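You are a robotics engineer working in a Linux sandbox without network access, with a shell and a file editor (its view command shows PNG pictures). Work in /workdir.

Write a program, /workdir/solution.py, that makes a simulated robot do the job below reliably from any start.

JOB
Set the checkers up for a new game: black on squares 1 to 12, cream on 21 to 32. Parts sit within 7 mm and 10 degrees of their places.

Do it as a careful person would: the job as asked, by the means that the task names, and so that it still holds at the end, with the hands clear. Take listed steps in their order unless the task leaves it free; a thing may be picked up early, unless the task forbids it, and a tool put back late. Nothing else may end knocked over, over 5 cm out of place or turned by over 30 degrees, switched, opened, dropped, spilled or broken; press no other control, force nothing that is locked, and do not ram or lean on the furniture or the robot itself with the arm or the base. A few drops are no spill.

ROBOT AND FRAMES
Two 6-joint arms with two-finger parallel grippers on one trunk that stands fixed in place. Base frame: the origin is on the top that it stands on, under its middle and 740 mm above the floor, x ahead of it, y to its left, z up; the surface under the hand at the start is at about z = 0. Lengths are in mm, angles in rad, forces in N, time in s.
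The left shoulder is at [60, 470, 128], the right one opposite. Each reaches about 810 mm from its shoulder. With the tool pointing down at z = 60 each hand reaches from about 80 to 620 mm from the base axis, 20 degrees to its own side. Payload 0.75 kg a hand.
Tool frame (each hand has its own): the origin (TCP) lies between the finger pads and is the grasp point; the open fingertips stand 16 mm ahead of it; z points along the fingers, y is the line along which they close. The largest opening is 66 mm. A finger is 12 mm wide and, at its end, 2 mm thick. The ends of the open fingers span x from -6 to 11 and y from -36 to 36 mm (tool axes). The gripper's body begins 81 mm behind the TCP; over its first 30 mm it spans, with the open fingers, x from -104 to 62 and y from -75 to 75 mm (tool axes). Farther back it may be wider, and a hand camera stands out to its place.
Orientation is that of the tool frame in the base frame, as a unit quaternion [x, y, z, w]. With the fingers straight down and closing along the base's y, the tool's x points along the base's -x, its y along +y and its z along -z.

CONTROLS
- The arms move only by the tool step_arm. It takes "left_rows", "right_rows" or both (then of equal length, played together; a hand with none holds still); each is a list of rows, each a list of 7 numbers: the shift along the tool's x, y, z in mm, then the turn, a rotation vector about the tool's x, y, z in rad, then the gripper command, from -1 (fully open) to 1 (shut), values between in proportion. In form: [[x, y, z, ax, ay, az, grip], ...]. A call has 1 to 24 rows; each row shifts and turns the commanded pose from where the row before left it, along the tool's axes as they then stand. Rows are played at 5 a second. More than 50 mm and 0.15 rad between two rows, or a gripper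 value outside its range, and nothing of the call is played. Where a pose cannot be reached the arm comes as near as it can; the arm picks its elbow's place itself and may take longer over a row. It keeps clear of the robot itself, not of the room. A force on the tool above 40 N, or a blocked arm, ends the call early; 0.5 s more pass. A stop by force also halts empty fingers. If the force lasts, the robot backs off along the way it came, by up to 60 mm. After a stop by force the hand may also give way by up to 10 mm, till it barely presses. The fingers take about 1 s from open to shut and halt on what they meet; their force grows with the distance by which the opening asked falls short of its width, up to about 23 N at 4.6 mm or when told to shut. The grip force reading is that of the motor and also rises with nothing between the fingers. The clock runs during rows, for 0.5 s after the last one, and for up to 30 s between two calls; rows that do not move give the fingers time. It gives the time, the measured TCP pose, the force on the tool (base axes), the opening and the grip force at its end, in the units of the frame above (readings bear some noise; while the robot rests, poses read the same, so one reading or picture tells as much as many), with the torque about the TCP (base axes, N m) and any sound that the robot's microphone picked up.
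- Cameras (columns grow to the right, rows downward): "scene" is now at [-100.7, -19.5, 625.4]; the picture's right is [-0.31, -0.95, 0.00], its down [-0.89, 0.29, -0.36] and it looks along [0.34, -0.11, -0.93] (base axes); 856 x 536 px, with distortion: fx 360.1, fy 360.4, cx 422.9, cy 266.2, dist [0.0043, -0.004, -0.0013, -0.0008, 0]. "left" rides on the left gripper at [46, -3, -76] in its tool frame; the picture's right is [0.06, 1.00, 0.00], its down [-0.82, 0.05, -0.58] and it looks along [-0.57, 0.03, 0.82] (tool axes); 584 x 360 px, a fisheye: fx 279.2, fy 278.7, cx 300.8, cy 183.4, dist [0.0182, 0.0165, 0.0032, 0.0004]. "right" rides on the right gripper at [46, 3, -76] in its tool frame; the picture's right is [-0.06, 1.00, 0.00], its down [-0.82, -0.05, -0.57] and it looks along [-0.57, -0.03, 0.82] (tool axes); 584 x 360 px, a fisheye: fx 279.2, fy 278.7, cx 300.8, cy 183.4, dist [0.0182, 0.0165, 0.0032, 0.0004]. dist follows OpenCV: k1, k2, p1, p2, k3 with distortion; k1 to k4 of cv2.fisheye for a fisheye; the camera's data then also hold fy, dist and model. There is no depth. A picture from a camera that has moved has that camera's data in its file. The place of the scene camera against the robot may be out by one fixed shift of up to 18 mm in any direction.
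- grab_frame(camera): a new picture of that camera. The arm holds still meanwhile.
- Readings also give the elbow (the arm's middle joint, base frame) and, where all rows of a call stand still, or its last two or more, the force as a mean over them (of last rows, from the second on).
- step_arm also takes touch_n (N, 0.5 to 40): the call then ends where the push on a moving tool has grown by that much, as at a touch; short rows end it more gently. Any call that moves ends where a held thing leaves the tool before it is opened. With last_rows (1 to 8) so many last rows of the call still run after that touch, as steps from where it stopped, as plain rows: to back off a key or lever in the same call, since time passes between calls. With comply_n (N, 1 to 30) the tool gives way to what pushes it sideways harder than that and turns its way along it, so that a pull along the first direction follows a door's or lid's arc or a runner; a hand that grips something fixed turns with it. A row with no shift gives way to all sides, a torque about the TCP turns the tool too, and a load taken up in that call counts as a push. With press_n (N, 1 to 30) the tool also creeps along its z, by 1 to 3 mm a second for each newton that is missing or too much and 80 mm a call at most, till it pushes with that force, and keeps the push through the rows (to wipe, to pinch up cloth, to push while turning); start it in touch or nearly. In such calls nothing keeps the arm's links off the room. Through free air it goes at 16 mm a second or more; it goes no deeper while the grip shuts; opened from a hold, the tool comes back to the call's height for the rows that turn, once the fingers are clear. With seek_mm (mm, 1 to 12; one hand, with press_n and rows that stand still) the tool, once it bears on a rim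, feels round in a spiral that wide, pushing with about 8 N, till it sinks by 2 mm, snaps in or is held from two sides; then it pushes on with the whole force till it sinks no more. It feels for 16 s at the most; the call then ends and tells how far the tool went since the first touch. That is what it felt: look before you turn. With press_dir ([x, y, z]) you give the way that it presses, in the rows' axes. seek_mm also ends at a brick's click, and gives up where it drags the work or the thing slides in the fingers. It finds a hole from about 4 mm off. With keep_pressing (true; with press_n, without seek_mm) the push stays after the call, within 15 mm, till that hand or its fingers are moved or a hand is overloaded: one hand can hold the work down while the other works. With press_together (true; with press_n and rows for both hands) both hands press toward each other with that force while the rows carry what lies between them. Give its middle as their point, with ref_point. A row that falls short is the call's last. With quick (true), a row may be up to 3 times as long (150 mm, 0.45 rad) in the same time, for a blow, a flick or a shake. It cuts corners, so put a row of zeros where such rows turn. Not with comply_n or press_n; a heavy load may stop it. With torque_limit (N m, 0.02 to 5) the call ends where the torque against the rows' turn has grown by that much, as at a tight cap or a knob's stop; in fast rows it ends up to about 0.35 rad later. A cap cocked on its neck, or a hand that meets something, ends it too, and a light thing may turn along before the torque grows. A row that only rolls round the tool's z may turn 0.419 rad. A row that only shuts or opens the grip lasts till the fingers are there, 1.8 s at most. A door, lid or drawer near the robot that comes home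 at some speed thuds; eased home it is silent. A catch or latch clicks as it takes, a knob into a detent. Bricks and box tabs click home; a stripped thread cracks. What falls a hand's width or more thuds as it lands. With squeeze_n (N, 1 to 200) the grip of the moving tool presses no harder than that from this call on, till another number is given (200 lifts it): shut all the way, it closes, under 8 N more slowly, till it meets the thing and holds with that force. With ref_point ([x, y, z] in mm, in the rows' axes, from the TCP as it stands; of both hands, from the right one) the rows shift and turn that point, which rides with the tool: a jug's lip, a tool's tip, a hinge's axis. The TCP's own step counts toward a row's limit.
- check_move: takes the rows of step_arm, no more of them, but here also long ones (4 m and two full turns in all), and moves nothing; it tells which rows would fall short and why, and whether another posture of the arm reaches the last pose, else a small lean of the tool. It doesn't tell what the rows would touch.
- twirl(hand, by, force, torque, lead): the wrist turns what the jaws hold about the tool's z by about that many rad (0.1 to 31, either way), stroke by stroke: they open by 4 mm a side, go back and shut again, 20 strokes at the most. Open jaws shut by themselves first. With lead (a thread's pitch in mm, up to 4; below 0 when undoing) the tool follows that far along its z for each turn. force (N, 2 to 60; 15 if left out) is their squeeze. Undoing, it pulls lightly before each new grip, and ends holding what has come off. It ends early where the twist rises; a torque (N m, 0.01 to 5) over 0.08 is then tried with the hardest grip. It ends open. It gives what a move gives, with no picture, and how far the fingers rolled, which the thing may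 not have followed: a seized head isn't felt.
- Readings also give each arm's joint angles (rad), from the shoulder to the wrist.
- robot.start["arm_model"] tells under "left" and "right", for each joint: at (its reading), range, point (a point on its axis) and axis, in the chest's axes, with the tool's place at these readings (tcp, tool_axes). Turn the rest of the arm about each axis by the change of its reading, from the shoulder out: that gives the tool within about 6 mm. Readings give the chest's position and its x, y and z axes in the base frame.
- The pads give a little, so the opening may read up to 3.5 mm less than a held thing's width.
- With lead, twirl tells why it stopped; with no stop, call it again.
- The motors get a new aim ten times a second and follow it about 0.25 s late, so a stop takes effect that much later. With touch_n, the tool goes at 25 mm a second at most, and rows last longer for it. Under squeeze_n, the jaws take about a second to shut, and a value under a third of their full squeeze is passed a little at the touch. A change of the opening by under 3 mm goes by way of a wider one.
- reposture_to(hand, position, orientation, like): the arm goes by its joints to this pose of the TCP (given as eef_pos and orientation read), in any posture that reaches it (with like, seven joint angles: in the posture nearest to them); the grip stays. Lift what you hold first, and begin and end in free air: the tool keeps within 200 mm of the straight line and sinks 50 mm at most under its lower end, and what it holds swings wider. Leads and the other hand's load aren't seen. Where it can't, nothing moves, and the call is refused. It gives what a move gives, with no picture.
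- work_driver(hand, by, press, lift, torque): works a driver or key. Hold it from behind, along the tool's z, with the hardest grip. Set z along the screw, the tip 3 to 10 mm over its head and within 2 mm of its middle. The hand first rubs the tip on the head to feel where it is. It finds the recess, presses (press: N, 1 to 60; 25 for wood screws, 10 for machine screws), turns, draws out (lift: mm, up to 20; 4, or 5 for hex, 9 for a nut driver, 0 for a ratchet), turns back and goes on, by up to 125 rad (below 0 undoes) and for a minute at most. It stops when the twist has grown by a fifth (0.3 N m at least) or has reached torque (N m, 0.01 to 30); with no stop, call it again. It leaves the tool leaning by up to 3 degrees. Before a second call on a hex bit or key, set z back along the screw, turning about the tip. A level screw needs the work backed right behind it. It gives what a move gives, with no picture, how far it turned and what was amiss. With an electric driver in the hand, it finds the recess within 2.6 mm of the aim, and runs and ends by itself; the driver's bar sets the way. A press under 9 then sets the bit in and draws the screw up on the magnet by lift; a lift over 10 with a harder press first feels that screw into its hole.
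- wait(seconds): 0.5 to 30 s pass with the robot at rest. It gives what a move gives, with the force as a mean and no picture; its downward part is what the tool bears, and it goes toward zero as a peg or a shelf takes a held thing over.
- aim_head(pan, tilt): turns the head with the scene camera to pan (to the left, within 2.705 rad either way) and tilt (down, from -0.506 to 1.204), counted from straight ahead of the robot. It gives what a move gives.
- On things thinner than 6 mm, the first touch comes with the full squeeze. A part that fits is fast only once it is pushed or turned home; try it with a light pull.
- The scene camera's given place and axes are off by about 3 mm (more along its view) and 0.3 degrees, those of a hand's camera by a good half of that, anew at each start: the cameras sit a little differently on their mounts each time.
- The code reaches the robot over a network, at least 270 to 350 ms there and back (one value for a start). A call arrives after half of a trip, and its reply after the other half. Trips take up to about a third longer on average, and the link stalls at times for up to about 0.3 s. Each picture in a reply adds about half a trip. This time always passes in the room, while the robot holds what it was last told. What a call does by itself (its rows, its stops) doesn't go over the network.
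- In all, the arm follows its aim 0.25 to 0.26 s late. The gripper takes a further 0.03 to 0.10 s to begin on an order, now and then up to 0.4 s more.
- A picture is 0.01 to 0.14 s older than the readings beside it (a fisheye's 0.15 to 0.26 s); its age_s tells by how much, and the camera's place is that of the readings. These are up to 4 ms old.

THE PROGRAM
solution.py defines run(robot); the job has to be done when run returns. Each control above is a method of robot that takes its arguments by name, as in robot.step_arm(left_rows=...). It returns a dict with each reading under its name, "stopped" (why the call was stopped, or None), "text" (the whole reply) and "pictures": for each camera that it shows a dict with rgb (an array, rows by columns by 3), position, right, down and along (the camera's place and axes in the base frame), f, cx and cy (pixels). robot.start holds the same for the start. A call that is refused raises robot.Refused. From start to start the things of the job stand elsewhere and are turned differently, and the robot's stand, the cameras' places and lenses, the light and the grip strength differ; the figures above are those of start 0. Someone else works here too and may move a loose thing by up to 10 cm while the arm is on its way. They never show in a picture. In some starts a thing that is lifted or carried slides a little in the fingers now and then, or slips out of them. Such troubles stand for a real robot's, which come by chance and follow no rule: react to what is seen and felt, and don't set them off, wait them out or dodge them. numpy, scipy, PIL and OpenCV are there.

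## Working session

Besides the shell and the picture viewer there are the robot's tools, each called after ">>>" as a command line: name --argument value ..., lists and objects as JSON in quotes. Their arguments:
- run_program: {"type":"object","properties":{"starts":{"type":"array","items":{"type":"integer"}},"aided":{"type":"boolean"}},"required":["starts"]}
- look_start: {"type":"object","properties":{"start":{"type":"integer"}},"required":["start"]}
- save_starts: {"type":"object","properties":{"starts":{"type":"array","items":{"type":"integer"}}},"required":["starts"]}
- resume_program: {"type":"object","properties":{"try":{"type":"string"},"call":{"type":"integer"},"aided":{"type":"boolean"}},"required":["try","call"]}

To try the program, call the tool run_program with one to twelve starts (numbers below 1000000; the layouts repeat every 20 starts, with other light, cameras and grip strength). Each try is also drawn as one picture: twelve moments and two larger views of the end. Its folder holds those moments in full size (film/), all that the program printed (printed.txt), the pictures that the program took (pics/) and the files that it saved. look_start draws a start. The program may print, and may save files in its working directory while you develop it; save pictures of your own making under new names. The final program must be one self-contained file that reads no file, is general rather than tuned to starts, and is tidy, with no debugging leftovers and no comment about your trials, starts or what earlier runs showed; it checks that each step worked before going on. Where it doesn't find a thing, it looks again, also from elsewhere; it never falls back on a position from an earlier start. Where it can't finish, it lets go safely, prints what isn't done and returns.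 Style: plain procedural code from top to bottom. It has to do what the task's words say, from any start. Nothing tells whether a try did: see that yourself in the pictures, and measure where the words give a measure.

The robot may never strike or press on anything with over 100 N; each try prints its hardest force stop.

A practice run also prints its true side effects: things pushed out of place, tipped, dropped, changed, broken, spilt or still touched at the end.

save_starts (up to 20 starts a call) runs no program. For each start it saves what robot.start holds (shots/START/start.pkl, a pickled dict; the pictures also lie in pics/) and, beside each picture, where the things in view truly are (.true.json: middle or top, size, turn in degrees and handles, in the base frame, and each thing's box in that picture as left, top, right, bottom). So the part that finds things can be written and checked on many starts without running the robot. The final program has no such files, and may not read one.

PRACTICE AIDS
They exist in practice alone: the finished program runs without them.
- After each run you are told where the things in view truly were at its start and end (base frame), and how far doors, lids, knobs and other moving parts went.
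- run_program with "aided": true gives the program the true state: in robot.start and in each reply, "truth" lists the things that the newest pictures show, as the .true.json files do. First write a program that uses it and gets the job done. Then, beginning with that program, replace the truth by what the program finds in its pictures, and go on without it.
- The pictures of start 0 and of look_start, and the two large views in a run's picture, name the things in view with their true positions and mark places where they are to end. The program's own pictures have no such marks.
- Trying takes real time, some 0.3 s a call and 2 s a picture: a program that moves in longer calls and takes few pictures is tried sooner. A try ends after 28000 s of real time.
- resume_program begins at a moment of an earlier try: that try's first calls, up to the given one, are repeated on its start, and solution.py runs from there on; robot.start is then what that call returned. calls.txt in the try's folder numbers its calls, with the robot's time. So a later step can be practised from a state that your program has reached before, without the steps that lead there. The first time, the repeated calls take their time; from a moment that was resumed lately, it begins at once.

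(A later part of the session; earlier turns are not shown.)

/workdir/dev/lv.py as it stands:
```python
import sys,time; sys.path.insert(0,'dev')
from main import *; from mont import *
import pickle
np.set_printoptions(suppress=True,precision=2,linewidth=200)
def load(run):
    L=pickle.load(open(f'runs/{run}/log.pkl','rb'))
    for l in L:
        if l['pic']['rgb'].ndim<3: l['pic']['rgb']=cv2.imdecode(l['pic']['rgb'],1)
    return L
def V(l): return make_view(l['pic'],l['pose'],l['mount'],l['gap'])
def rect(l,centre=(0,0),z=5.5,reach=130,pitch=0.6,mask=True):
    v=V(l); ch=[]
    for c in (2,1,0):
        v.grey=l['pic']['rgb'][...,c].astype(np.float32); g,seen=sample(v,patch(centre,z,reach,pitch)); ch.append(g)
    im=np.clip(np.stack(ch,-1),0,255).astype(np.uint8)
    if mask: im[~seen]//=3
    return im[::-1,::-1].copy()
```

```bash
cd /workdir && sed -n 400,700p dev/main.py
```

```text
            ends = [[round(end[i] / pitch) + len(points) // 2 for i in (1, 0)] for end in (man.place, top)]
            cv2.line(edge, *ends, 0, round(2 * (MAN_RADIUS + 3) / pitch))
        edges, total = edges + weight * edge, total + weight
    radius = apart(patch((0, 0), 0, 17, pitch), (0, 0))
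    area = cv2.filter2D(edges / total, -1, np.select([radius < 12.5, radius < 17], [1, -1]) * pitch ** 2)
    found = []
    while area.max() > 70:
        distance = apart(points, points.reshape(-1, 3)[area.argmax()])
        place = points[(distance < 8) & (area > 0.9 * area.max())].mean(0)
        found.append(SimpleNamespace(place=place, colour=None, strength=0.0, face=0.0))
        area[distance < 2 * MAN_RADIUS] = 0
    return found


def find_bare_spots(views, men):
    """Places on the table beside the board where nothing lies."""
    spots = [turn(k * np.pi / 2) @ [BOARD + 45, along, TABLE] for k in range(4) for along in (-100, -50, 0, 50, 100)]
    quarters = [(x, y, 0) for x in (-12, 12) for y in (-12, 12)]

    def is_bare(view, centre):
        grey, seen = sample(view, patch(centre, TABLE, 14, 2))
        dark, bright = np.percentile(grey, [1, 99])
        return seen.all() and dark > max(0.75 * bright, 0.5 * np.percentile(view.grey, 90))

    return [spot for spot in spots if not nearest(men, spot, 45)
            and all(any(is_bare(view, spot + quarter) for view in views) for quarter in quarters)]


# ---------------------------------------------------------------- moving a hand

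def tool_pose(reply, side):
    """The pinch frame in the base frame, as the motors read it."""
    tool = frame(Rotation.from_quat(reply[side + "_orientation"]).as_matrix(), reply[side + "_eef_pos"])
    return tool @ frame(np.eye(3), PINCH)


def new_hand(robot, side):
    """A hand's state: its commanded (aim) and read poses, and the error (twist, shift) of the readings."""
    read = tool_pose(robot.start, side)
    return SimpleNamespace(
        robot=robot, side=side, aim=read, read=read, twist=np.eye(3), shift=np.zeros(3),
        shoulder=np.add(robot.start["chest position"], robot.start["arm_model"][side]["point"][1]),
        mount=None, nominal_mount=np.linalg.inv(read) @ camera_pose(robot.start["pictures"][side]),
        asked_gap=FULL_GAP, gap=FULL_GAP, push=0.0, held=None, grip_height=None,
        board=None, facing=None, squares=None, bare_spots=[], set_aside=[],
        attempt=None, failures=[], empty_grips=[])


def true_pose(hand):
    """The pinch frame in the board frame."""
    return np.linalg.inv(hand.board) @ frame(hand.twist @ hand.read[:3, :3], hand.read[:3, 3] + hand.shift)


def tip_height(hand):
    corners = [[x, y * (hand.gap / 2 + 1), 0] for x in (-PAD, PAD) for y in (-1, 1)]
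    return transform(true_pose(hand), corners)[:, 2].min()


def hand_axes(hand, yaw):
    """In the board frame, the axes of a hand that points down and is turned by yaw from the robot's x."""
    return turn(yaw - yaw_of(hand.board)) @ DOWN


def aim_for(hand, place, yaw):
    pose = hand.board @ frame(hand_axes(hand, yaw), place)
    return frame(hand.twist.T @ pose[:3, :3], pose[:3, 3] - hand.shift)


def rows_to(hand, goal, stride):
    """The rows of a straight way from the hand's aim to the goal; the wrist turns through its middle position."""
    start, goal = (pose @ frame(np.eye(3), -PINCH) for pose in (hand.aim, goal))
    yaw = np.mean([yaw_of(pose[:3, :3] @ DOWN) for pose in (start, goal)])
    middle = frame(turn(yaw) @ DOWN, (start + goal)[:3, 3] / 2)
    poses = [start, middle, goal] if start[:3, 0] @ goal[:3, 0] < 0 else [start, goal]
    rows = []
    for a, b in zip(poses, poses[1:]):
        spin = Rotation.from_matrix(a[:3, :3].T @ b[:3, :3]).as_rotvec()
        way = (b - a)[:3, 3] @ a[:3, :3]
        n = int(max(1, np.ceil(np.linalg.norm(way) / stride), np.ceil(np.linalg.norm(spin) / 0.14)))
        rows += [[*(way @ Rotation.from_rotvec(spin * i / n).as_matrix() / n), *(spin / n)] for i in range(n)]
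    return rows


def with_grip(hand, rows):
    return [[*map(float, row), 1 - 2 * hand.asked_gap / FULL_GAP] for row in rows]


def in_range(hand, place):
    return apart(aim_for(hand, place, 0.0)[:3, 3], hand.shoulder) < ARM_RANGE


def within_reach(hand, goal):
    rows = with_grip(hand, rows_to(hand, goal, 50))[:24]
    reply = hand.robot.check_move(**{hand.side + "_rows": rows})
    return hand.side + " hand would fall short" not in reply["text"]


def drive(hand, goal, stride=30, **options):
    """Move the hand's aim to the goal; False if the move was stopped or fell short."""
    rows = with_grip(hand, rows_to(hand, goal, stride) + [np.zeros(6)])
    for i in range(0, len(rows), 24):
        reply = hand.robot.step_arm(**{hand.side + "_rows": rows[i:i + 24]}, squeeze_n=SQUEEZE, **options)
        hand.read, hand.gap = tool_pose(reply, hand.side), reply[hand.side + "_finger_gap"]
        hand.push = reply[hand.side + "_contact_force"][2]
        if reply["stopped"] or hand.side + " hand out of reach" in reply["text"]:
            hand.aim = hand.read
            return False
    hand.aim = goal
    return True


def nudge(hand, step, stride=5, **options):
    """Shift the hand's aim by a step in the board frame."""
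    return drive(hand, frame(hand.aim[:3, :3], hand.aim[:3, 3] + hand.board[:3, :3] @ step), stride, **options)


def swing_up(hand, height):
    """Lift the aim by the shoulder joint alone.

    In a straight lift the wrist would turn while the shoulder still sticks, and drag the fingers sideways.
    """
    arm = hand.aim[:3, 3] - hand.shoulder
    swing = Rotation.from_rotvec(np.cross(arm, [0, 0, height]) / apart(arm, (0, 0)) ** 2).as_matrix()
    return drive(hand, frame(swing @ hand.aim[:3, :3], hand.shoulder + swing @ arm), 10)


def set_gap(hand, gap):
    hand.asked_gap = gap
    return drive(hand, hand.aim)


def rise(hand, height):
    """Lift the aim straight up to a height over the board, if it lies lower."""
    short = height - (hand.aim[2, 3] + hand.shift[2] - hand.board[2, 3])
    return short < 1 or nudge(hand, [0, 0, short], 10)


def travel(hand, place, height, yaw=0.0):
    """Go, clear of all men, to a height over a place."""
    return rise(hand, TRAVEL_HEIGHT) and drive(hand, aim_for(hand, [*place[:2], height], yaw))


def descend(hand, place, height, yaw):
    """Lower the fingers over a place to a height, in ever shorter steps; False if they are held up."""
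    for _ in range(12):
        above = tip_height(hand) - height
        if above < 0.6 or hand.push > 15:
            break
        step = max(0.7 * above, min(above, 1.5))
        across = (place - true_pose(hand)[:3, 3])[:2] * (tip_height(hand) - place[2] > MAN_HEIGHT)
        goal = frame(aim_for(hand, place, yaw)[:3, :3], hand.aim[:3, 3] + hand.board[:3, :3] @ [*across, -step])
        if not drive(hand, goal, 5):
            return False
    return tip_height(hand) - height < 1


def lift_off(hand):
    return swing_up(hand, 20) and rise(hand, TRAVEL_HEIGHT)


def withdraw(hand):
    """Take the hand to its own side, out of the way of the other one and of the head camera."""
    rest = np.array([330, 430 if hand.side == "left" else -430, 235])
    drive(hand, frame(hand.aim[:3, :3], [*hand.aim[:2, 3], max(hand.aim[2, 3], 120)]))
    drive(hand, frame(DOWN, rest))


# ---------------------------------------------------------------- looking

def grab(robot, camera):
    return robot.grab_frame(camera=camera)["pictures"][camera]


def look(hand, leeway=18):
    """A hand picture, with the readings' error taken from the grid in it; None if the board is not where it was.

    Beside the board, where little of the grid may show, the readings stand in for it.
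    """
    picture = grab(hand.robot, hand.side)
    hand.read = camera_pose(picture) @ np.linalg.inv(hand.nominal_mount)
    expected = true_pose(hand)
    view = make_view(picture, expected @ hand.mount, hand.mount, hand.gap)
    if edges_in_sight(view) >= 60:
        if lock_on(view, leeway, 7.5, 10):
            found = hand.board @ view.pose @ np.linalg.inv(hand.mount)
            shift = found[:3, 3] - hand.read[:3, 3]
            if np.linalg.norm(shift - hand.shift) < 1.2 * leeway:
                hand.twist, hand.shift = found[:3, :3] @ hand.read[:3, :3].T, shift
                return view
        if extent(expected[:3, 3]) < FIELD + 5:
            return None
    return make_view(picture, expected @ hand.mount, hand.mount, hand.gap)


def head_view(robot):
    """A view of the head camera that is locked on the board, for which it looks about if need be; else None."""
    guess = frame(np.eye(3), [300, 0, -TABLE])
    for head in (None, (0.0, 1.1), (-0.6, 1.1), (0.6, 1.1), (0.0, 0.8)):
        if head:
            robot.aim_head(pan=head[0], tilt=head[1])
        picture = grab(robot, "scene")
        view = make_view(picture, np.linalg.inv(guess) @ camera_pose(picture))
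        if lock_on(view, 450, 90, 2000):
            return view
    return None


def find_board(hand):
    """Withdraw a hand and tell it anew where the board lies in the base frame; False if that is not to be seen."""
    withdraw(hand)
    view = head_view(hand.robot)
    if view is None:
        return False
    board = camera_pose(view.picture) @ np.linalg.inv(view.pose)
    hand.board, hand.twist, hand.shift = frame(turn(yaw_of(board)), [*board[:2, 3], -TABLE]), np.eye(3), np.zeros(3)
    return True


def calibrate(hand):
    """Measure where the hand's camera sits, over bare table; False if no such spot was found."""
    for x, y in ((110, 0), (110, -50), (110, 50), (140, -25), (0, -230), (0, 230), (60, -240), (60, 240)):
        place = [x, y, 110] @ hand.board[:3, :3]
        if hand.mount is None and within_reach(hand, aim_for(hand, place, 0.0)) and travel(hand, place, 110):
            hand.mount = measure_mount(grab(hand.robot, hand.side), hand.nominal_mount)
    return hand.mount is not None


def views_from(hand, places, height, leeway):
    """Views from places given along the robot's axes from the board's middle; None if the board has moved."""
    views = []
    for x, y in places:
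        place = [x, y, height] @ hand.board[:3, :3]
        if within_reach(hand, aim_for(hand, place, 0.0)) and travel(hand, place, height):
            views.append(look(hand, leeway))
            if views.count(None) > 1:
                return None
    return [view for view in views if view]


def inspect(hand, men, doubtful):
    """The men as they are after a close look at a doubtful one."""
    beyond = doubtful.place + [20, 0, 0] @ hand.board[:3, :3]
    view = travel(hand, np.clip(beyond, -3.5 * SQUARE, 3.5 * SQUARE), 45) and look(hand)
    if not view:
        return men
    others = without(men, doubtful)
    seen = [man for man in find_men([view], doubtful.place)
            if man.strength > CLEAR and not nearest(others, man.place, 6)]
    man = nearest(seen, doubtful.place, 10) or nearest(find_on_edge([view], others, hand.facing), doubtful.place, 15)
    if man and man.colour and not is_face_up(man):
        man.colour = None
    return others + [man] if man else others


def felt_nothing(hand, place):
    """Whether the fingers have twice shut on nothing at a place; glare can look like a man on edge."""
    return sum(apart(there, place) < 12 for there in hand.empty_grips) >= 2


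def survey(hand):
    """All men on and round the board, and the one in the hand; None if the board has moved."""
    if not (hand.held and is_holding(hand)):
        hand.held, hand.asked_gap = None, FULL_GAP
    stops = [(x, 55) for x in (-75, -20, 35, 90)] + [(x, -55) for x in (90, 35, -20, -75)]
    high = views_from(hand, [(-100, 0)], 200, 60)
    low = high and views_from(hand, stops, 85, 18)
    if not low:
        return None
    men = find_men(low, np.zeros(3), BOARD + 5)
    note_stacked(low, [man for man in men if not felt_nothing(hand, man.place)])
    hand.facing = read_facing(low, men)
    hand.squares = square_places(men, hand.facing)
    doubtful = [man for man in men if man.strength < CLEAR or (man.colour == "black" and man.face < CLEAR_FACE)]
    on_edge = find_on_edge(low, men, hand.facing)
    men += on_edge
    if not hand.held:
        for man in on_edge + doubtful:
            men = inspect(hand, men, man)
    men = [man for man in men if man.colour or not felt_nothing(hand, man.place)]
    men += find_men(high + low, np.array([0, 0, TABLE]), 260)
    hand.bare_spots = find_bare_spots(high + low, men)
    return men + [hand.held] if hand.held else men


def search_table(hand, men):
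    """The men, with those on the table that only show from beyond the board's walls or from the head camera."""
    beyond = [(-100, 145), (10, 145), (110, 145), (150, 60), (150, -60), (110, -145), (10, -145), (-100, -145)]
    views = views_from(hand, beyond, 100, 18) or []
    withdraw(hand)
    hand.robot.aim_head(pan=0.0, tilt=1.1)
    for view, reach in [(view, BOARD + 60) for view in views] + [(head_view(hand.robot), 420)]:
        seen = find_men([view], np.array([0, 0, TABLE]), reach) if view else []
        men = men + [man for man in seen if man.strength > CLEAR and not nearest(men, man.place, 15)]
    return men


# ---------------------------------------------------------------- choosing

def footprint(hand, place, yaw, height):
    """The ground that the fingers sweep as they shut round a place, at a height above their ends."""
    x = np.linspace(-PAD - 0.15 * height, PAD + 0.25 * height, 5)
```

```bash
cd /workdir && sed -n 700,1000p dev/main.py
```

```text
    x = np.linspace(-PAD - 0.15 * height, PAD + 0.25 * height, 5)
    y = np.linspace(MAN_RADIUS, WORK_GAP / 2 + 2 + 0.3 * height, 5)
    points = np.stack(np.meshgrid(x, [*y, *-y], [0]), -1).reshape(-1, 3)
    return transform(frame(hand_axes(hand, yaw), place), points)


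def room_from_men(hand, place, yaw, others):
    fingers = footprint(hand, place, yaw, MAN_HEIGHT)
    return min((apart(fingers, man.place).min() - MAN_RADIUS for man in others), default=np.inf)


def room_from_edge(hand, place, yaw):
    """On the table, the fingers' distance from the board's wall; on the board, that from its rim."""
    if on_table(place):
        return extent(footprint(hand, place, yaw, RIM - TABLE)).min() - BOARD
    return FIELD - extent(footprint(hand, place, yaw, RIM)).max()


def failed_yaws(hand, place):
    """The hand's turn in each attempt at a place that failed."""
    return [yaw for there, yaw in hand.failures if apart(there, place) < 8]


def choose_yaw(hand, place, others):
    """The turn of the hand that leaves the fingers most room and keeps the board in view; None if out of reach."""
    def merit(yaw):
        inward = hand_axes(hand, yaw)[:2, 0] @ place[:2] / FIELD
        edge = np.clip(room_from_edge(hand, place, yaw), -20 if on_table(place) else -1, 6)
        repeats = sum(abs(yaw - failed) < 0.4 for failed in failed_yaws(hand, place) if failed is not None)
        return min(room_from_men(hand, place, yaw, others), 8) + edge + 0.3 * inward - abs(yaw) - 2 * repeats

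    yaws = sorted(np.radians(np.arange(-90, 91, 15)), key=merit, reverse=True)
    yaw = next((yaw for yaw in yaws if within_reach(hand, aim_for(hand, place, yaw))), None)
    hand.attempt = place, yaw
    return yaw


def lies_on(man, numbers, squares):
    """Whether a man lies flat on one of these squares."""
    return man.place[2] == 0 and any(apart(man.place, squares[number]) < AT_HOME for number in numbers)


def open_homes(men, colour, squares):
    """The squares that still lack their man of this colour."""
    return [number for number in HOMES.get(colour, [])
            if not any(man.colour == colour and lies_on(man, [number], squares) for man in men)]


def strays(men, squares):
    """The men on the board that are not at home."""
    return [man for man in men if not on_table(man.place) and not lies_on(man, HOMES.get(man.colour, []), squares)]


def places_for(hand, man, men):
    """Where a man could usefully go, as (rank, place): home if it can, else out of the way."""
    homes = [hand.squares[number] for number in open_homes(without(men, man), man.colour, hand.squares)]
    if on_table(man.place) and man is not hand.held:
        rivals = [stray for stray in strays(men, hand.squares)
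                  if stray.colour == man.colour and len(failed_yaws(hand, stray.place)) < ATTEMPTS]
        cramped = max(0, BOARD + MAN_RADIUS + 10 - extent(man.place)) / 20
        suspect = any(apart(spot, man.place) < 30 for spot in hand.set_aside)
        rank = 2 - man.strength + cramped + (not in_range(hand, man.place)) + 2 * suspect
        return [(rank, place) for place in homes] if len(homes) > len(rivals) else []
    if not homes:
        return [(-1, place) for place in hand.bare_spots]
    places = [(-1 if man.place[2] > 0 else 0, place) for place in homes]
    if man is hand.held or not lies_on(man, MIDDLE, hand.squares):
        places += [(4, hand.squares[number]) for number in MIDDLE]
    return places


def next_move(hand, men):
    """A man and the place to set it on; None if nothing is left that can be done."""
    moves = []
    for man in [hand.held] if hand.held else strays(men, hand.squares) + [man for man in men if on_table(man.place)]:
        for rank, place in places_for(hand, man, men):
            failures = [len(failed_yaws(hand, place)), 0 if hand.held else len(failed_yaws(hand, man.place))]
            if max(failures) < ATTEMPTS and not nearest(without(men, man), place, 2 * MAN_RADIUS + 2):
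                moves.append((rank + 0.6 * sum(failures) + apart(man.place, place) / 1000, man, place))
    return min(moves, key=lambda move: move[0])[1:] if moves else None


# ---------------------------------------------------------------- moving a man

def is_holding(hand):
    return 1.5 < hand.gap < 2.3 * MAN_RADIUS


def as_expected(seen, men, place):
    """Whether no man has turned up near a place since the board was looked over."""
    return all(nearest(men, man.place, 6) for man in seen if apart(man.place, place) < 36 and man.strength > 0.35)


def sight_man(hand, man, men):
    """Look at a man from where the hand is and note its place; False if things do not lie as they did."""
    view = look(hand)
    if view is None:
        return False
    seen = find_men([view], man.place)
    found = nearest(seen, man.place, 20 if on_table(man.place) else 8)
    if man.colour is None:
        return found is None or found.face < CLEAR_FACE
    if found is None or found.colour != man.colour:
        return False
    man.place, man.face = np.append(found.place[:2], man.place[2]), found.face
    return as_expected(seen, men, man.place)


def work_height(hand, place, yaw):
    """How low the fingers go at a place; where they pass over the rim, they just clear it."""
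    over_rim = not on_table(place) and room_from_edge(hand, place, yaw) < 0
    return max(place[2] + TIP_HEIGHT, RIM + 1.3) if over_rim else place[2] + TIP_HEIGHT


def approach(hand, man, men, yaw, heights):
    """Bring the open fingers down over a man by stages, with a look at each; False if something is amiss."""
    return (travel(hand, man.place, TRAVEL_HEIGHT, yaw) and sight_man(hand, man, men)
            and all(descend(hand, man.place, height, yaw) and sight_man(hand, man, men) for height in heights))


def pick_up(hand, man, men):
    """Take a man into the fingers and lift it; False if that did not work."""
    yaw = choose_yaw(hand, man.place, without(men, man))
    if yaw is None:
        return False
    hand.asked_gap = WORK_GAP
    if on_table(man.place):
        if not (approach(hand, man, men, yaw, [5, TABLE + 9]) and is_face_up(man)
                and descend(hand, man.place, TABLE + 5, yaw)):
            return False
        nudge(hand, [0, 0, -12], 1, touch_n=6)
    else:
        if not (approach(hand, man, men, yaw, [man.place[2] + MAN_HEIGHT + 3])
                and descend(hand, man.place, work_height(hand, man.place, yaw), yaw)):
            return False
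        swing_up(hand, 3)
    set_gap(hand, 0)
    if not is_holding(hand):
        hand.empty_grips.append(man.place)
        set_gap(hand, WORK_GAP)
        return False
    hand.held, hand.grip_height = man, true_pose(hand)[2, 3] - man.place[2]
    return lift_off(hand) and is_holding(hand)


def held_offset(hand, view, before):
    """Where the held man's middle lies in the pinch frame; as before if its rings do not show."""
    points = patch((0, 0), np.clip(hand.grip_height - MAN_HEIGHT, -MAN_HEIGHT, -2), 20, 0.4)
    man = nearest(find_rings([make_view(view.picture, hand.mount)], points, 0.05), (0, 0), 9)
    return before if man is None else man.place * [1, 1, 0]


def let_go(hand):
    swing_up(hand, 3)
    set_gap(hand, WORK_GAP)
    hand.held = None
    return lift_off(hand)


def put_down(hand, place, men):
    """Set the held man on a place and see that it lies there; False if that did not work."""
    man, others = hand.held, without(men, hand.held)
    yaw = choose_yaw(hand, place, others)
    if yaw is None:
        return False
    axes = hand_axes(hand, yaw)
    view = travel(hand, place - 20 * axes[:, 0], TRAVEL_HEIGHT, yaw) and look(hand)
    if not (view and is_holding(hand) and as_expected(find_men([view], place), others, place)):
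        return False
    offset = held_offset(hand, view, np.zeros(3))
    spot = place - axes @ offset
    view = travel(hand, spot, TRAVEL_HEIGHT, yaw) and descend(hand, spot, place[2] + MAN_HEIGHT + 3, yaw) and look(hand)
    if not (view and is_holding(hand)):
        return False
    spot = place - axes @ held_offset(hand, view, offset)
    height = max(work_height(hand, place, yaw), place[2] + hand.grip_height + 0.3)
    if not descend(hand, spot, height, yaw):
        return False
    man.place = place
    if man.colour is None:
        hand.set_aside.append(place)
    return let_go(hand) and sight_man(hand, man, men)


def needs_helper(hand, helper, man):
    """Whether a man lies on the table out of the hand's range, and nearer to the other one."""
    there = transform(hand.board, man.place)
    nearer = apart(there, helper.shoulder) < apart(there, hand.shoulder)
    return on_table(man.place) and not in_range(hand, man.place) and nearer


def fetch(helper, hand, man, men):
    """Have the other hand bring a far man to a bare spot beside the board; False if that did not work."""
    hand.attempt = man.place, None
    withdraw(hand)
    if not find_board(helper):
        return False
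    spots = [spot for spot in hand.bare_spots if in_range(hand, spot) and in_range(helper, spot)]
    if not spots:
        return False
    spot = min(spots, key=lambda spot: apart(spot, man.place))
    side = np.sign(helper.shoulder[1])
    try:
        return (calibrate(helper) and views_from(helper, [(-100, 150 * side), (-60, 110 * side)], 100, 45)
                and pick_up(helper, man, men) and put_down(helper, spot, men))
    finally:
        leave(helper)


def leave(hand):
    """Withdraw a hand, and first set down what it holds where that was taken from."""
    if hand.held and is_holding(hand):
        travel(hand, hand.held.place, TRAVEL_HEIGHT)
        descend(hand, hand.held.place, hand.held.place[2] + TIP_HEIGHT, 0.0)
        let_go(hand)
    lift_off(hand)
    withdraw(hand)


# ---------------------------------------------------------------- the job

def whats_left(men, squares):
    """What is not done, in words; empty if the board is set up."""
    left = ["square %d lacks its %s man" % (number, colour)
            for colour in HOMES for number in open_homes(men, colour, squares)]
    return "; ".join(left + ["a man is astray on the board" for _ in strays(men, squares)])


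def move_men(hand, helper, men, move):
    """Make a move, and go on with the other men on the board as long as all goes as expected.

    A man in the hand hides part of the board, so what was seen past it serves only to set that one down.
    """
    for _ in range(1 if hand.held else 30):
        man, place = move
        if hand.held or not needs_helper(hand, helper, man):
            done = (hand.held or pick_up(hand, man, men)) and put_down(hand, place, men)
        else:
            done = fetch(helper, hand, man, men)
        if not done:
            hand.failures.append(hand.attempt)
            lift_off(hand)
            return
        move = next_move(hand, men)
        if not move or on_table(move[0].place):
            return


def draw_board(hand, way):
    """Draw the board a short stretch along a way in the base frame, with the shut fingers on its bare middle."""
    middle = np.zeros(3)
    if travel(hand, middle, 60) and look(hand):
        hand.asked_gap = 0
        if travel(hand, middle, TRAVEL_HEIGHT) and descend(hand, middle, TIP_HEIGHT, 0.0):
            nudge(hand, [0, 0, -12], 1, touch_n=4)
            nudge(hand, [0, 0, -10], 2)
            nudge(hand, 25 * way / np.linalg.norm(way) @ hand.board[:3, :3], 2)
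    lift_off(hand)


def set_up(hand, helper):
    """Look the board over and move men, by turns, till it is set up; returns what is not done, in words."""
    origin, left = hand.board[:3, 3], "the board could not be looked over"
    for _ in range(40):
        men = survey(hand)
        if men is not None:
            left = whats_left(men, hand.squares)
            if left and not hand.held and not next_move(hand, men):
                men = search_table(hand, men)
            move = next_move(hand, men)
            if move:
                move_men(hand, helper, men, move)
            elif left or apart(hand.board[:3, 3], origin) < MAX_CREEP:
                return left
            else:
                left = "the board is not back in its place"
                draw_board(hand, origin - hand.board[:3, 3])
        if (men is None or not is_holding(hand)) and not find_board(hand):
            return "the board is no longer to be seen"
    return left


def run(robot):
    hand, helper = new_hand(robot, "right"), new_hand(robot, "left")
    withdraw(helper)
    if not find_board(hand):
        print("Not done: the board is not to be seen.")
        return
    if hand.board[1, 3] > 0:
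        helper.board = hand.board
        hand, helper = helper, hand
    try:
        left = set_up(hand, helper) if calibrate(hand) else "the hand's camera does not show the fingers"
    except robot.Refused as refusal:
        left = "the robot refused a call (%s)" % refusal
    leave(hand)
    print("Not done: %s." % left if left else "The checkers are set up.")
```

```bash
cd /workdir && cp dev/main.py solution.py && python -m py_compile solution.py && md5sum solution.py dev/main.py && grep -nE "open\(|pickle|truth|imwrite|save" solution.py; python dev/verify.py 043; cat dev/verify.py
```

```text
b537365d886a01f132cdf6a936d3f162  solution.py
b537365d886a01f132cdf6a936d3f162  dev/main.py
043_start3 views 8 men 24 wrong [] max from print 3.5, from lattice 3.7 min face 0.31 board moved 16 mm 1.8 deg surveys 4
043_start67 views 8 men 24 wrong [] max from print 3.0, from lattice 2.6 min face 0.31 board moved 2 mm -2.0 deg surveys 4
exec(open('dev/lv.py').read())
import glob,json,re
def loadpic(f):
    p=json.load(open(f[:-4]+'.json')); p['rgb']=cv2.imread(f)[...,::-1].copy(); return p
def board_of(f):
    p=loadpic(f); v=make_view(p,np.linalg.inv(frame(np.eye(3),[300,0,-TABLE]))@camera_pose(p))
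    if not lock_on(v,450,90,2000): return None
    b=camera_pose(p)@np.linalg.inv(v.pose); return frame(turn(yaw_of(b)),[*b[:2,3],-TABLE])
def fusev(vs,z=5.5,reach=130,pitch=0.55):
    pts=patch((0,0),z,reach,pitch); acc=0; tot=1e-9
    for v in vs:
        ch=[]; keep=v.grey
        for c in (2,1,0):
            v.grey=v.picture['rgb'][...,c].astype(np.float32); g,seen=sample(v,pts); ch.append(g)
        v.grey=keep
        s=v.pose[:3,3]-pts; w=seen*(s[...,2]**2/(s**2).sum(-1))**16
        acc=acc+w[...,None]*np.stack(ch,-1); tot=tot+w
    return np.clip(acc/tot[...,None],0,255).astype(np.uint8)[::-1,::-1].copy()
ims=[]
for d in sorted(sum([glob.glob('runs/%s_*'%r) for r in sys.argv[1:]],[])):
    sc=sorted(glob.glob(d+'/pics/*_scene.png'),key=lambda f:int(f.split('/')[-1].split('_')[0]))
    n=int(sc[-1].split('/')[-1].split('_')[0]); B=board_of(sc[-1]); B0=board_of(sc[1])
    fs=sorted([f for f in glob.glob(d+'/pics/*_right.png') if int(f.split('/')[-1].split('_')[0])>n],key=lambda f:int(f.split('/')[-1].split('_')[0]))[1:9]
    vs=[]
    for f in fs:
        p=loadpic(f)
        # nominal mount is good enough for masking the fingers
        R=Rotation.from_matrix(np.array([[-0.06,1,0],[-0.82,-0.05,-0.57],[-0.57,-0.03,0.82]]).T).as_matrix()
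        v=make_view(p,np.linalg.inv(B)@camera_pose(p),frame(R,np.array([46,3,-76])-PINCH),66.)
        if lock_on(v,60,10,10): vs.append(v)
    men=find_men(vs,np.zeros(3),BOARD+5); facing=read_facing(vs,men)
    errs=[]; bad=[]; e2=[]
    for col in HOMES:
        for k in HOMES[col]:
            m=nearest(men,square_centre(k,facing),12)
            if m is None or m.colour!=col: bad.append(k)
            else: errs.append(apart(m.place,square_centre(k,facing))); e2.append(apart(m.place,square_centre(k,facing)+facing*np.array([0,2.8,0])))
    print(d[5:],'views',len(vs),'men',len(men),'wrong',bad,'max from print %.1f, from lattice %.1f'%(max(errs),max(e2)),'min face %.2f'%min(m.face for m in men if m.colour=='black'),
          'board moved %.0f mm %.1f deg'%(apart(B[:3,3],B0[:3,3]),np.degrees(yaw_of(B)-yaw_of(B0))),'surveys',len(sc)-1)
    im=fusev(vs); cv2.putText(im,d.split('start')[1],(5,18),0,0.6,(0,255,255),2); ims.append(im)
for i in range(0,len(ims),6): mont(ims[i:i+6],3,'pics/v%d.png'%(i//6),1,0.6)
```

>>> run_program --starts '[220,221,222,223,224,225,226,227,228,229]'

```text
start 220: the program ran to its end; ended at 466 s after 375 calls; force stops 0; side effects: none; picture: runs/044_start220/film.png
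truly, at the start (base frame, mm): checker middle [351.0, -262.0, 21.0], turned 4.0 degrees; checker middle [351.0, -206.0, 21.0], turned -68.0 degrees; checker middle [352.0, -151.0, 21.0], turned -33.0 degrees; checker middle [351.0, -95.0, 21.0], turned -170.0 degrees; checker middle [323.0, -178.0, 21.0], turned -28.0 degrees; checker middle [323.0, -123.0, 21.0], turned 18.0 degrees; checker middle [324.0, -68.0, 21.0], turned 91.0 degrees; checker middle [156.0, -234.0, 21.0], turned 104.0 degrees; checker middle [157.0, -178.0, 21.0], turned -132.0 degrees; checker middle [158.0, -123.0, 21.0], turned -86.0 degrees; checker middle [158.0, -68.0, 21.0], turned -5.0 degrees; checker middle [184.0, -262.0, 21.0], turned -61.0 degrees; checker middle [184.0, -151.0, 21.0], turned -107.0 degrees; checker middle [212.0, -178.0, 21.0], turned -17.0 degrees; checker middle [214.0, -68.0, 21.0], turned -79.0 degrees; checker middle [270.0, -234.0, 21.0], turned -128.0 degrees
truly, at the end (base frame, mm): checker middle [355.0, -241.0, 21.0], turned 3.0 degrees; checker middle [357.0, -186.0, 21.0], turned -69.0 degrees; checker middle [359.0, -130.0, 21.0], turned -34.0 degrees; checker middle [360.0, -75.0, 21.0], turned -171.0 degrees; checker middle [330.0, -157.0, 21.0], turned -29.0 degrees; checker middle [331.0, -102.0, 21.0], turned 16.0 degrees; checker middle [333.0, -47.0, 21.0], turned 90.0 degrees; checker middle [161.0, -209.0, 21.0], turned 102.0 degrees; checker middle [164.0, -153.0, 21.0], turned -133.0 degrees; checker middle [166.0, -98.0, 21.0], turned -87.0 degrees; checker middle [167.0, -43.0, 21.0], turned -7.0 degrees; checker middle [188.0, -237.0, 21.0], turned -63.0 degrees; checker middle [191.0, -126.0, 21.0], turned -108.0 degrees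; checker middle [219.0, -155.0, 21.0], turned -18.0 degrees; checker middle [223.0, -44.0, 21.0], turned -80.0 degrees; checker middle [300.0, -240.0, 21.0], turned -39.0 degrees
The checkers are set up.

start 221: the program ran to its end; ended at 616 s after 481 calls; force stops 0; side effects: none; picture: runs/044_start221/film.png
truly, at the start (base frame, mm): checker middle [351.0, -262.0, 21.0], turned 4.0 degrees; checker middle [351.0, -206.0, 21.0], turned -68.0 degrees; checker middle [351.0, -151.0, 21.0], turned -33.0 degrees; checker middle [351.0, -95.0, 21.0], turned -170.0 degrees; checker middle [323.0, -179.0, 21.0], turned -28.0 degrees; checker middle [323.0, -123.0, 21.0], turned 18.0 degrees; checker middle [324.0, -68.0, 21.0], turned 91.0 degrees; checker middle [156.0, -234.0, 21.0], turned 104.0 degrees; checker middle [157.0, -179.0, 21.0], turned -132.0 degrees; checker middle [158.0, -123.0, 21.0], turned -86.0 degrees; checker middle [158.0, -68.0, 21.0], turned -5.0 degrees; checker middle [184.0, -262.0, 21.0], turned -61.0 degrees; checker middle [184.0, -151.0, 21.0], turned -107.0 degrees; checker middle [212.0, -179.0, 21.0], turned -17.0 degrees; checker middle [214.0, -68.0, 21.0], turned -79.0 degrees; checker middle [270.0, -234.0, 21.0], turned -128.0 degrees
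truly, at the end (base frame, mm): checker middle [352.0, -271.0, 21.0], turned 3.0 degrees; checker middle [353.0, -216.0, 21.0], turned -69.0 degrees; checker middle [354.0, -161.0, 21.0], turned -34.0 degrees; checker middle [355.0, -105.0, 21.0], turned -171.0 degrees; checker middle [326.0, -188.0, 21.0], turned -28.0 degrees; checker middle [326.0, -132.0, 21.0], turned 17.0 degrees; checker middle [328.0, -77.0, 21.0], turned 90.0 degrees; checker middle [158.0, -241.0, 21.0], turned 103.0 degrees; checker middle [160.0, -185.0, 21.0], turned -133.0 degrees; checker middle [161.0, -130.0, 21.0], turned -86.0 degrees; checker middle [162.0, -74.0, 21.0], turned -6.0 degrees; checker middle [185.0, -269.0, 21.0], turned -62.0 degrees; checker middle [186.0, -158.0, 21.0], turned -108.0 degrees; checker middle [215.0, -186.0, 21.0], turned -18.0 degrees; checker middle [218.0, -75.0, 21.0], turned -80.0 degrees; checker middle [295.0, -272.0, 21.0], turned -39.0 degrees
The checkers are set up.

start 222: the program ran to its end; ended at 500 s after 377 calls; force stops 0; side effects: none; picture: runs/044_start222/film.png
truly, at the start (base frame, mm): checker middle [401.0, -262.0, 21.0], turned 4.0 degrees; checker middle [401.0, -206.0, 21.0], turned -68.0 degrees; checker middle [401.0, -151.0, 21.0], turned -33.0 degrees; checker middle [401.0, -96.0, 21.0], turned -170.0 degrees; checker middle [373.0, -179.0, 21.0], turned -28.0 degrees; checker middle [373.0, -123.0, 21.0], turned 18.0 degrees; checker middle [374.0, -68.0, 21.0], turned 91.0 degrees; checker middle [206.0, -234.0, 21.0], turned 104.0 degrees; checker middle [207.0, -179.0, 21.0], turned -132.0 degrees; checker middle [208.0, -123.0, 21.0], turned -86.0 degrees; checker middle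 [208.0, -68.0, 21.0], turned -5.0 degrees; checker middle [234.0, -262.0, 21.0], turned -61.0 degrees; checker middle [234.0, -151.0, 21.0], turned -107.0 degrees; checker middle [262.0, -179.0, 21.0], turned -17.0 degrees; checker middle [264.0, -68.0, 21.0], turned -79.0 degrees; checker middle [320.0, -234.0, 21.0], turned -128.0 degrees
truly, at the end (base frame, mm): checker middle [405.0, -260.0, 21.0], turned 5.0 degrees; checker middle [404.0, -205.0, 21.0], turned -67.0 degrees; checker middle [404.0, -149.0, 21.0], turned -32.0 degrees; checker middle [403.0, -94.0, 21.0], turned -169.0 degrees; checker middle [376.0, -177.0, 21.0], turned -27.0 degrees; checker middle [375.0, -122.0, 21.0], turned 19.0 degrees; checker middle [375.0, -66.0, 21.0], turned 92.0 degrees; checker middle [210.0, -235.0, 21.0], turned 105.0 degrees; checker middle [210.0, -179.0, 21.0], turned -131.0 degrees; checker middle [210.0, -124.0, 21.0], turned -85.0 degrees; checker middle [209.0, -69.0, 21.0], turned -5.0 degrees; checker middle [237.0, -262.0, 21.0], turned -61.0 degrees; checker middle [236.0, -151.0, 21.0], turned -106.0 degrees; checker middle [265.0, -179.0, 21.0], turned -16.0 degrees; checker middle [265.0, -68.0, 21.0], turned -78.0 degrees; checker middle [348.0, -261.0, 21.0], turned -37.0 degrees
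The checkers are set up.

start 223: the program ran to its end; ended at 485 s after 384 calls; force stops 0; side effects: none; picture: runs/044_start223/film.png
truly, at the start (base frame, mm): checker middle [351.0, -262.0, 21.0], turned 4.0 degrees; checker middle [351.0, -206.0, 21.0], turned -68.0 degrees; checker middle [351.0, -151.0, 21.0], turned -33.0 degrees; checker middle [351.0, -95.0, 21.0], turned -170.0 degrees; checker middle [323.0, -179.0, 21.0], turned -28.0 degrees; checker middle [323.0, -123.0, 21.0], turned 18.0 degrees; checker middle [324.0, -68.0, 21.0], turned 91.0 degrees; checker middle [156.0, -234.0, 21.0], turned 104.0 degrees; checker middle [157.0, -179.0, 21.0], turned -132.0 degrees; checker middle [158.0, -123.0, 21.0], turned -86.0 degrees; checker middle [158.0, -68.0, 21.0], turned -5.0 degrees; checker middle [184.0, -262.0, 21.0], turned -61.0 degrees; checker middle [184.0, -151.0, 21.0], turned -107.0 degrees; checker middle [212.0, -179.0, 21.0], turned -17.0 degrees; checker middle [214.0, -68.0, 21.0], turned -79.0 degrees; checker middle [270.0, -234.0, 21.0], turned -128.0 degrees
truly, at the end (base frame, mm): checker middle [344.0, -273.0, 21.0], turned 5.0 degrees; checker middle [343.0, -217.0, 21.0], turned -67.0 degrees; checker middle [342.0, -162.0, 21.0], turned -32.0 degrees; checker middle [341.0, -107.0, 21.0], turned -169.0 degrees; checker middle [315.0, -190.0, 21.0], turned -27.0 degrees; checker middle [314.0, -135.0, 21.0], turned 19.0 degrees; checker middle [313.0, -79.0, 21.0], turned 92.0 degrees; checker middle [149.0, -249.0, 21.0], turned 105.0 degrees; checker middle [149.0, -193.0, 21.0], turned -131.0 degrees; checker middle [148.0, -138.0, 21.0], turned -85.0 degrees; checker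 middle [147.0, -82.0, 21.0], turned -4.0 degrees; checker middle [176.0, -276.0, 21.0], turned -60.0 degrees; checker middle [175.0, -165.0, 21.0], turned -106.0 degrees; checker middle [204.0, -192.0, 21.0], turned -16.0 degrees; checker middle [203.0, -81.0, 21.0], turned -78.0 degrees; checker middle [287.0, -275.0, 21.0], turned -36.0 degrees
The checkers are set up.

start 224: the program ran to its end; ended at 487 s after 383 calls; force stops 0; side effects: none; picture: runs/044_start224/film.png
truly, at the start (base frame, mm): checker middle [351.0, -262.0, 21.0], turned 4.0 degrees; checker middle [351.0, -206.0, 21.0], turned -68.0 degrees; checker middle [352.0, -151.0, 21.0], turned -33.0 degrees; checker middle [351.0, -95.0, 21.0], turned -170.0 degrees; checker middle [323.0, -178.0, 21.0], turned -28.0 degrees; checker middle [323.0, -123.0, 21.0], turned 18.0 degrees; checker middle [324.0, -68.0, 21.0], turned 91.0 degrees; checker middle [156.0, -234.0, 21.0], turned 104.0 degrees; checker middle [157.0, -178.0, 21.0], turned -132.0 degrees; checker middle [158.0, -123.0, 21.0], turned -86.0 degrees; checker middle [158.0, -68.0, 21.0], turned -5.0 degrees; checker middle [184.0, -262.0, 21.0], turned -61.0 degrees; checker middle [184.0, -151.0, 21.0], turned -107.0 degrees; checker middle [212.0, -178.0, 21.0], turned -17.0 degrees; checker middle [214.0, -68.0, 21.0], turned -79.0 degrees; checker middle [270.0, -234.0, 21.0], turned -128.0 degrees
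truly, at the end (base frame, mm): checker middle [347.0, -278.0, 21.0], turned 4.0 degrees; checker middle [348.0, -223.0, 21.0], turned -68.0 degrees; checker middle [349.0, -167.0, 21.0], turned -33.0 degrees; checker middle [350.0, -112.0, 21.0], turned -171.0 degrees; checker middle [321.0, -195.0, 21.0], turned -28.0 degrees; checker middle [321.0, -139.0, 21.0], turned 17.0 degrees; checker middle [323.0, -84.0, 21.0], turned 91.0 degrees; checker middle [153.0, -248.0, 21.0], turned 103.0 degrees; checker middle [155.0, -192.0, 21.0], turned -132.0 degrees; checker middle [156.0, -137.0, 21.0], turned -86.0 degrees; checker middle [157.0, -82.0, 21.0], turned -6.0 degrees; checker middle [180.0, -276.0, 21.0], turned -62.0 degrees; checker middle [182.0, -165.0, 21.0], turned -107.0 degrees; checker middle [210.0, -193.0, 21.0], turned -17.0 degrees; checker middle [213.0, -82.0, 21.0], turned -80.0 degrees; checker middle [291.0, -280.0, 21.0], turned -38.0 degrees
The checkers are set up.

start 225: the program ran to its end; ended at 489 s after 381 calls; force stops 0; side effects: none; picture: runs/044_start225/film.png
truly, at the start (base frame, mm): checker middle [351.0, -262.0, 21.0], turned 4.0 degrees; checker middle [351.0, -206.0, 21.0], turned -68.0 degrees; checker middle [352.0, -151.0, 21.0], turned -33.0 degrees; checker middle [351.0, -95.0, 21.0], turned -170.0 degrees; checker middle [323.0, -178.0, 21.0], turned -28.0 degrees; checker middle [323.0, -123.0, 21.0], turned 18.0 degrees; checker middle [324.0, -68.0, 21.0], turned 91.0 degrees; checker middle [156.0, -234.0, 21.0], turned 104.0 degrees; checker middle [157.0, -178.0, 21.0], turned -132.0 degrees; checker middle [158.0, -123.0, 21.0], turned -86.0 degrees; checker middle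 [158.0, -68.0, 21.0], turned -5.0 degrees; checker middle [184.0, -262.0, 21.0], turned -61.0 degrees; checker middle [184.0, -151.0, 21.0], turned -107.0 degrees; checker middle [212.0, -178.0, 21.0], turned -17.0 degrees; checker middle [214.0, -68.0, 21.0], turned -79.0 degrees; checker middle [270.0, -234.0, 21.0], turned -128.0 degrees
truly, at the end (base frame, mm): checker middle [356.0, -249.0, 21.0], turned 3.0 degrees; checker middle [357.0, -194.0, 21.0], turned -69.0 degrees; checker middle [359.0, -139.0, 21.0], turned -34.0 degrees; checker middle [360.0, -83.0, 21.0], turned -171.0 degrees; checker middle [330.0, -166.0, 21.0], turned -29.0 degrees; checker middle [331.0, -110.0, 21.0], turned 17.0 degrees; checker middle [333.0, -55.0, 21.0], turned 90.0 degrees; checker middle [162.0, -218.0, 21.0], turned 103.0 degrees; checker middle [164.0, -162.0, 21.0], turned -133.0 degrees; checker middle [166.0, -107.0, 21.0], turned -87.0 degrees; checker middle [167.0, -52.0, 21.0], turned -6.0 degrees; checker middle [189.0, -246.0, 21.0], turned -62.0 degrees; checker middle [191.0, -135.0, 21.0], turned -108.0 degrees; checker middle [219.0, -163.0, 21.0], turned -18.0 degrees; checker middle [223.0, -53.0, 21.0], turned -80.0 degrees; checker middle [301.0, -249.0, 21.0], turned -39.0 degrees
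The checkers are set up.

start 226: the program ran to its end; ended at 516 s after 380 calls; force stops 0; side effects: none; picture: runs/044_start226/film.png
truly, at the start (base frame, mm): checker middle [351.0, -262.0, 21.0], turned 4.0 degrees; checker middle [351.0, -206.0, 21.0], turned -68.0 degrees; checker middle [351.0, -151.0, 21.0], turned -33.0 degrees; checker middle [351.0, -95.0, 21.0], turned -170.0 degrees; checker middle [323.0, -179.0, 21.0], turned -28.0 degrees; checker middle [323.0, -123.0, 21.0], turned 18.0 degrees; checker middle [324.0, -68.0, 21.0], turned 91.0 degrees; checker middle [156.0, -234.0, 21.0], turned 104.0 degrees; checker middle [157.0, -179.0, 21.0], turned -132.0 degrees; checker middle [158.0, -123.0, 21.0], turned -86.0 degrees; checker middle [158.0, -68.0, 21.0], turned -5.0 degrees; checker middle [184.0, -262.0, 21.0], turned -61.0 degrees; checker middle [184.0, -151.0, 21.0], turned -107.0 degrees; checker middle [212.0, -179.0, 21.0], turned -17.0 degrees; checker middle [214.0, -68.0, 21.0], turned -79.0 degrees; checker middle [270.0, -234.0, 21.0], turned -128.0 degrees
truly, at the end (base frame, mm): checker middle [348.0, -260.0, 21.0], turned 3.0 degrees; checker middle [350.0, -205.0, 21.0], turned -69.0 degrees; checker middle [352.0, -149.0, 21.0], turned -34.0 degrees; checker middle [353.0, -94.0, 21.0], turned -172.0 degrees; checker middle [323.0, -176.0, 21.0], turned -29.0 degrees; checker middle [324.0, -121.0, 21.0], turned 16.0 degrees; checker middle [326.0, -65.0, 21.0], turned 90.0 degrees; checker middle [154.0, -227.0, 21.0], turned 102.0 degrees; checker middle [157.0, -172.0, 21.0], turned -133.0 degrees; checker middle [159.0, -116.0, 21.0], turned -87.0 degrees; checker middle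 [160.0, -61.0, 21.0], turned -7.0 degrees; checker middle [181.0, -255.0, 21.0], turned -63.0 degrees; checker middle [184.0, -145.0, 21.0], turned -108.0 degrees; checker middle [212.0, -173.0, 21.0], turned -18.0 degrees; checker middle [217.0, -62.0, 21.0], turned -81.0 degrees; checker middle [293.0, -259.0, 21.0], turned -38.0 degrees
The checkers are set up.

start 227: the program ran to its end; ended at 582 s after 453 calls; force stops 1, the hardest at 40 N; side effects: none; picture: runs/044_start227/film.png
truly, at the start (base frame, mm): checker middle [351.0, -312.0, 21.0], turned 4.0 degrees; checker middle [351.0, -256.0, 21.0], turned -68.0 degrees; checker middle [352.0, -201.0, 21.0], turned -33.0 degrees; checker middle [351.0, -145.0, 21.0], turned -170.0 degrees; checker middle [323.0, -228.0, 21.0], turned -28.0 degrees; checker middle [323.0, -173.0, 21.0], turned 18.0 degrees; checker middle [324.0, -118.0, 21.0], turned 91.0 degrees; checker middle [156.0, -284.0, 21.0], turned 104.0 degrees; checker middle [157.0, -228.0, 21.0], turned -132.0 degrees; checker middle [158.0, -173.0, 21.0], turned -86.0 degrees; checker middle [158.0, -118.0, 21.0], turned -5.0 degrees; checker middle [184.0, -312.0, 21.0], turned -61.0 degrees; checker middle [184.0, -201.0, 21.0], turned -107.0 degrees; checker middle [212.0, -228.0, 21.0], turned -17.0 degrees; checker middle [214.0, -118.0, 21.0], turned -79.0 degrees; checker middle [270.0, -284.0, 21.0], turned -128.0 degrees
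truly, at the end (base frame, mm): checker middle [346.0, -327.0, 21.0], turned 6.0 degrees; checker middle [344.0, -271.0, 21.0], turned -66.0 degrees; checker middle [343.0, -216.0, 21.0], turned -31.0 degrees; checker middle [341.0, -161.0, 21.0], turned -168.0 degrees; checker middle [316.0, -244.0, 21.0], turned -26.0 degrees; checker middle [314.0, -189.0, 21.0], turned 20.0 degrees; checker middle [313.0, -134.0, 21.0], turned 93.0 degrees; checker middle [150.0, -305.0, 21.0], turned 106.0 degrees; checker middle [150.0, -249.0, 21.0], turned -130.0 degrees; checker middle [149.0, -194.0, 21.0], turned -84.0 degrees; checker middle [147.0, -138.0, 21.0], turned -4.0 degrees; checker middle [178.0, -332.0, 21.0], turned -60.0 degrees; checker middle [175.0, -221.0, 21.0], turned -105.0 degrees; checker middle [205.0, -248.0, 21.0], turned -15.0 degrees; checker middle [203.0, -137.0, 21.0], turned -77.0 degrees; checker middle [290.0, -328.0, 21.0], turned -36.0 degrees
The checkers are set up.

start 228: the program ran to its end; ended at 1050 s after 780 calls; force stops 0; side effects: none; picture: runs/044_start228/film.png
truly, at the start (base frame, mm): checker middle [351.0, -262.0, 21.0], turned 4.0 degrees; checker middle [351.0, -206.0, 21.0], turned -68.0 degrees; checker middle [352.0, -151.0, 21.0], turned -33.0 degrees; checker middle [351.0, -95.0, 21.0], turned -170.0 degrees; checker middle [323.0, -178.0, 21.0], turned -28.0 degrees; checker middle [323.0, -123.0, 21.0], turned 18.0 degrees; checker middle [324.0, -68.0, 21.0], turned 91.0 degrees; checker middle [156.0, -234.0, 21.0], turned 104.0 degrees; checker middle [157.0, -178.0, 21.0], turned -132.0 degrees; checker middle [158.0, -123.0, 21.0], turned -86.0 degrees; checker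 middle [158.0, -68.0, 21.0], turned -5.0 degrees; checker middle [184.0, -262.0, 21.0], turned -61.0 degrees; checker middle [184.0, -151.0, 21.0], turned -107.0 degrees; checker middle [212.0, -178.0, 21.0], turned -17.0 degrees; checker middle [214.0, -68.0, 21.0], turned -79.0 degrees; checker middle [270.0, -234.0, 21.0], turned -128.0 degrees
truly, at the end (base frame, mm): checker middle [348.0, -261.0, 21.0], turned 3.0 degrees; checker middle [349.0, -206.0, 21.0], turned -69.0 degrees; checker middle [351.0, -150.0, 21.0], turned -34.0 degrees; checker middle [351.0, -95.0, 21.0], turned -171.0 degrees; checker middle [322.0, -178.0, 21.0], turned -29.0 degrees; checker middle [323.0, -122.0, 21.0], turned 17.0 degrees; checker middle [324.0, -67.0, 21.0], turned 90.0 degrees; checker middle [154.0, -230.0, 21.0], turned 103.0 degrees; checker middle [156.0, -175.0, 21.0], turned -133.0 degrees; checker middle [157.0, -119.0, 21.0], turned -87.0 degrees; checker middle [158.0, -64.0, 21.0], turned -6.0 degrees; checker middle [181.0, -258.0, 21.0], turned -62.0 degrees; checker middle [183.0, -148.0, 21.0], turned -108.0 degrees; checker middle [211.0, -176.0, 21.0], turned -18.0 degrees; checker middle [214.0, -65.0, 21.0], turned -80.0 degrees; checker middle [292.0, -263.0, 21.0], turned -39.0 degrees
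Not done: square 5 lacks its black man; square 10 lacks its black man; square 21 lacks its cream man; square 26 lacks its cream man; square 28 lacks its cream man; a man is astray on the board; a man is astray on the board; a man is astray on the board; a man is astray on the board.

start 229: the program ran to its end; ended at 485 s after 386 calls; force stops 0; side effects: none; picture: runs/044_start229/film.png
truly, at the start (base frame, mm): checker middle [351.0, -262.0, 21.0], turned 4.0 degrees; checker middle [351.0, -206.0, 21.0], turned -68.0 degrees; checker middle [351.0, -151.0, 21.0], turned -33.0 degrees; checker middle [351.0, -95.0, 21.0], turned -170.0 degrees; checker middle [323.0, -179.0, 21.0], turned -28.0 degrees; checker middle [323.0, -123.0, 21.0], turned 18.0 degrees; checker middle [324.0, -68.0, 21.0], turned 91.0 degrees; checker middle [156.0, -234.0, 21.0], turned 104.0 degrees; checker middle [157.0, -179.0, 21.0], turned -132.0 degrees; checker middle [158.0, -123.0, 21.0], turned -86.0 degrees; checker middle [158.0, -68.0, 21.0], turned -5.0 degrees; checker middle [184.0, -262.0, 21.0], turned -61.0 degrees; checker middle [184.0, -151.0, 21.0], turned -107.0 degrees; checker middle [212.0, -179.0, 21.0], turned -17.0 degrees; checker middle [214.0, -68.0, 21.0], turned -79.0 degrees; checker middle [270.0, -234.0, 21.0], turned -128.0 degrees
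truly, at the end (base frame, mm): checker middle [355.0, -262.0, 21.0], turned 7.0 degrees; checker middle [352.0, -207.0, 21.0], turned -65.0 degrees; checker middle [351.0, -151.0, 21.0], turned -30.0 degrees; checker middle [348.0, -96.0, 21.0], turned -168.0 degrees; checker middle [324.0, -180.0, 21.0], turned -25.0 degrees; checker middle [321.0, -125.0, 21.0], turned 20.0 degrees; checker middle [320.0, -69.0, 21.0], turned 94.0 degrees; checker middle [159.0, -242.0, 21.0], turned 106.0 degrees; checker middle [158.0, -187.0, 21.0], turned -129.0 degrees; checker middle [156.0, -131.0, 21.0], turned -83.0 degrees; checker middle [154.0, -76.0, 21.0], turned -3.0 degrees; checker middle [188.0, -269.0, 21.0], turned -59.0 degrees; checker middle [183.0, -158.0, 21.0], turned -104.0 degrees; checker middle [213.0, -184.0, 21.0], turned -14.0 degrees; checker middle [210.0, -74.0, 21.0], turned -77.0 degrees; checker middle [299.0, -264.0, 21.0], turned -36.0 degrees
The checkers are set up.
```

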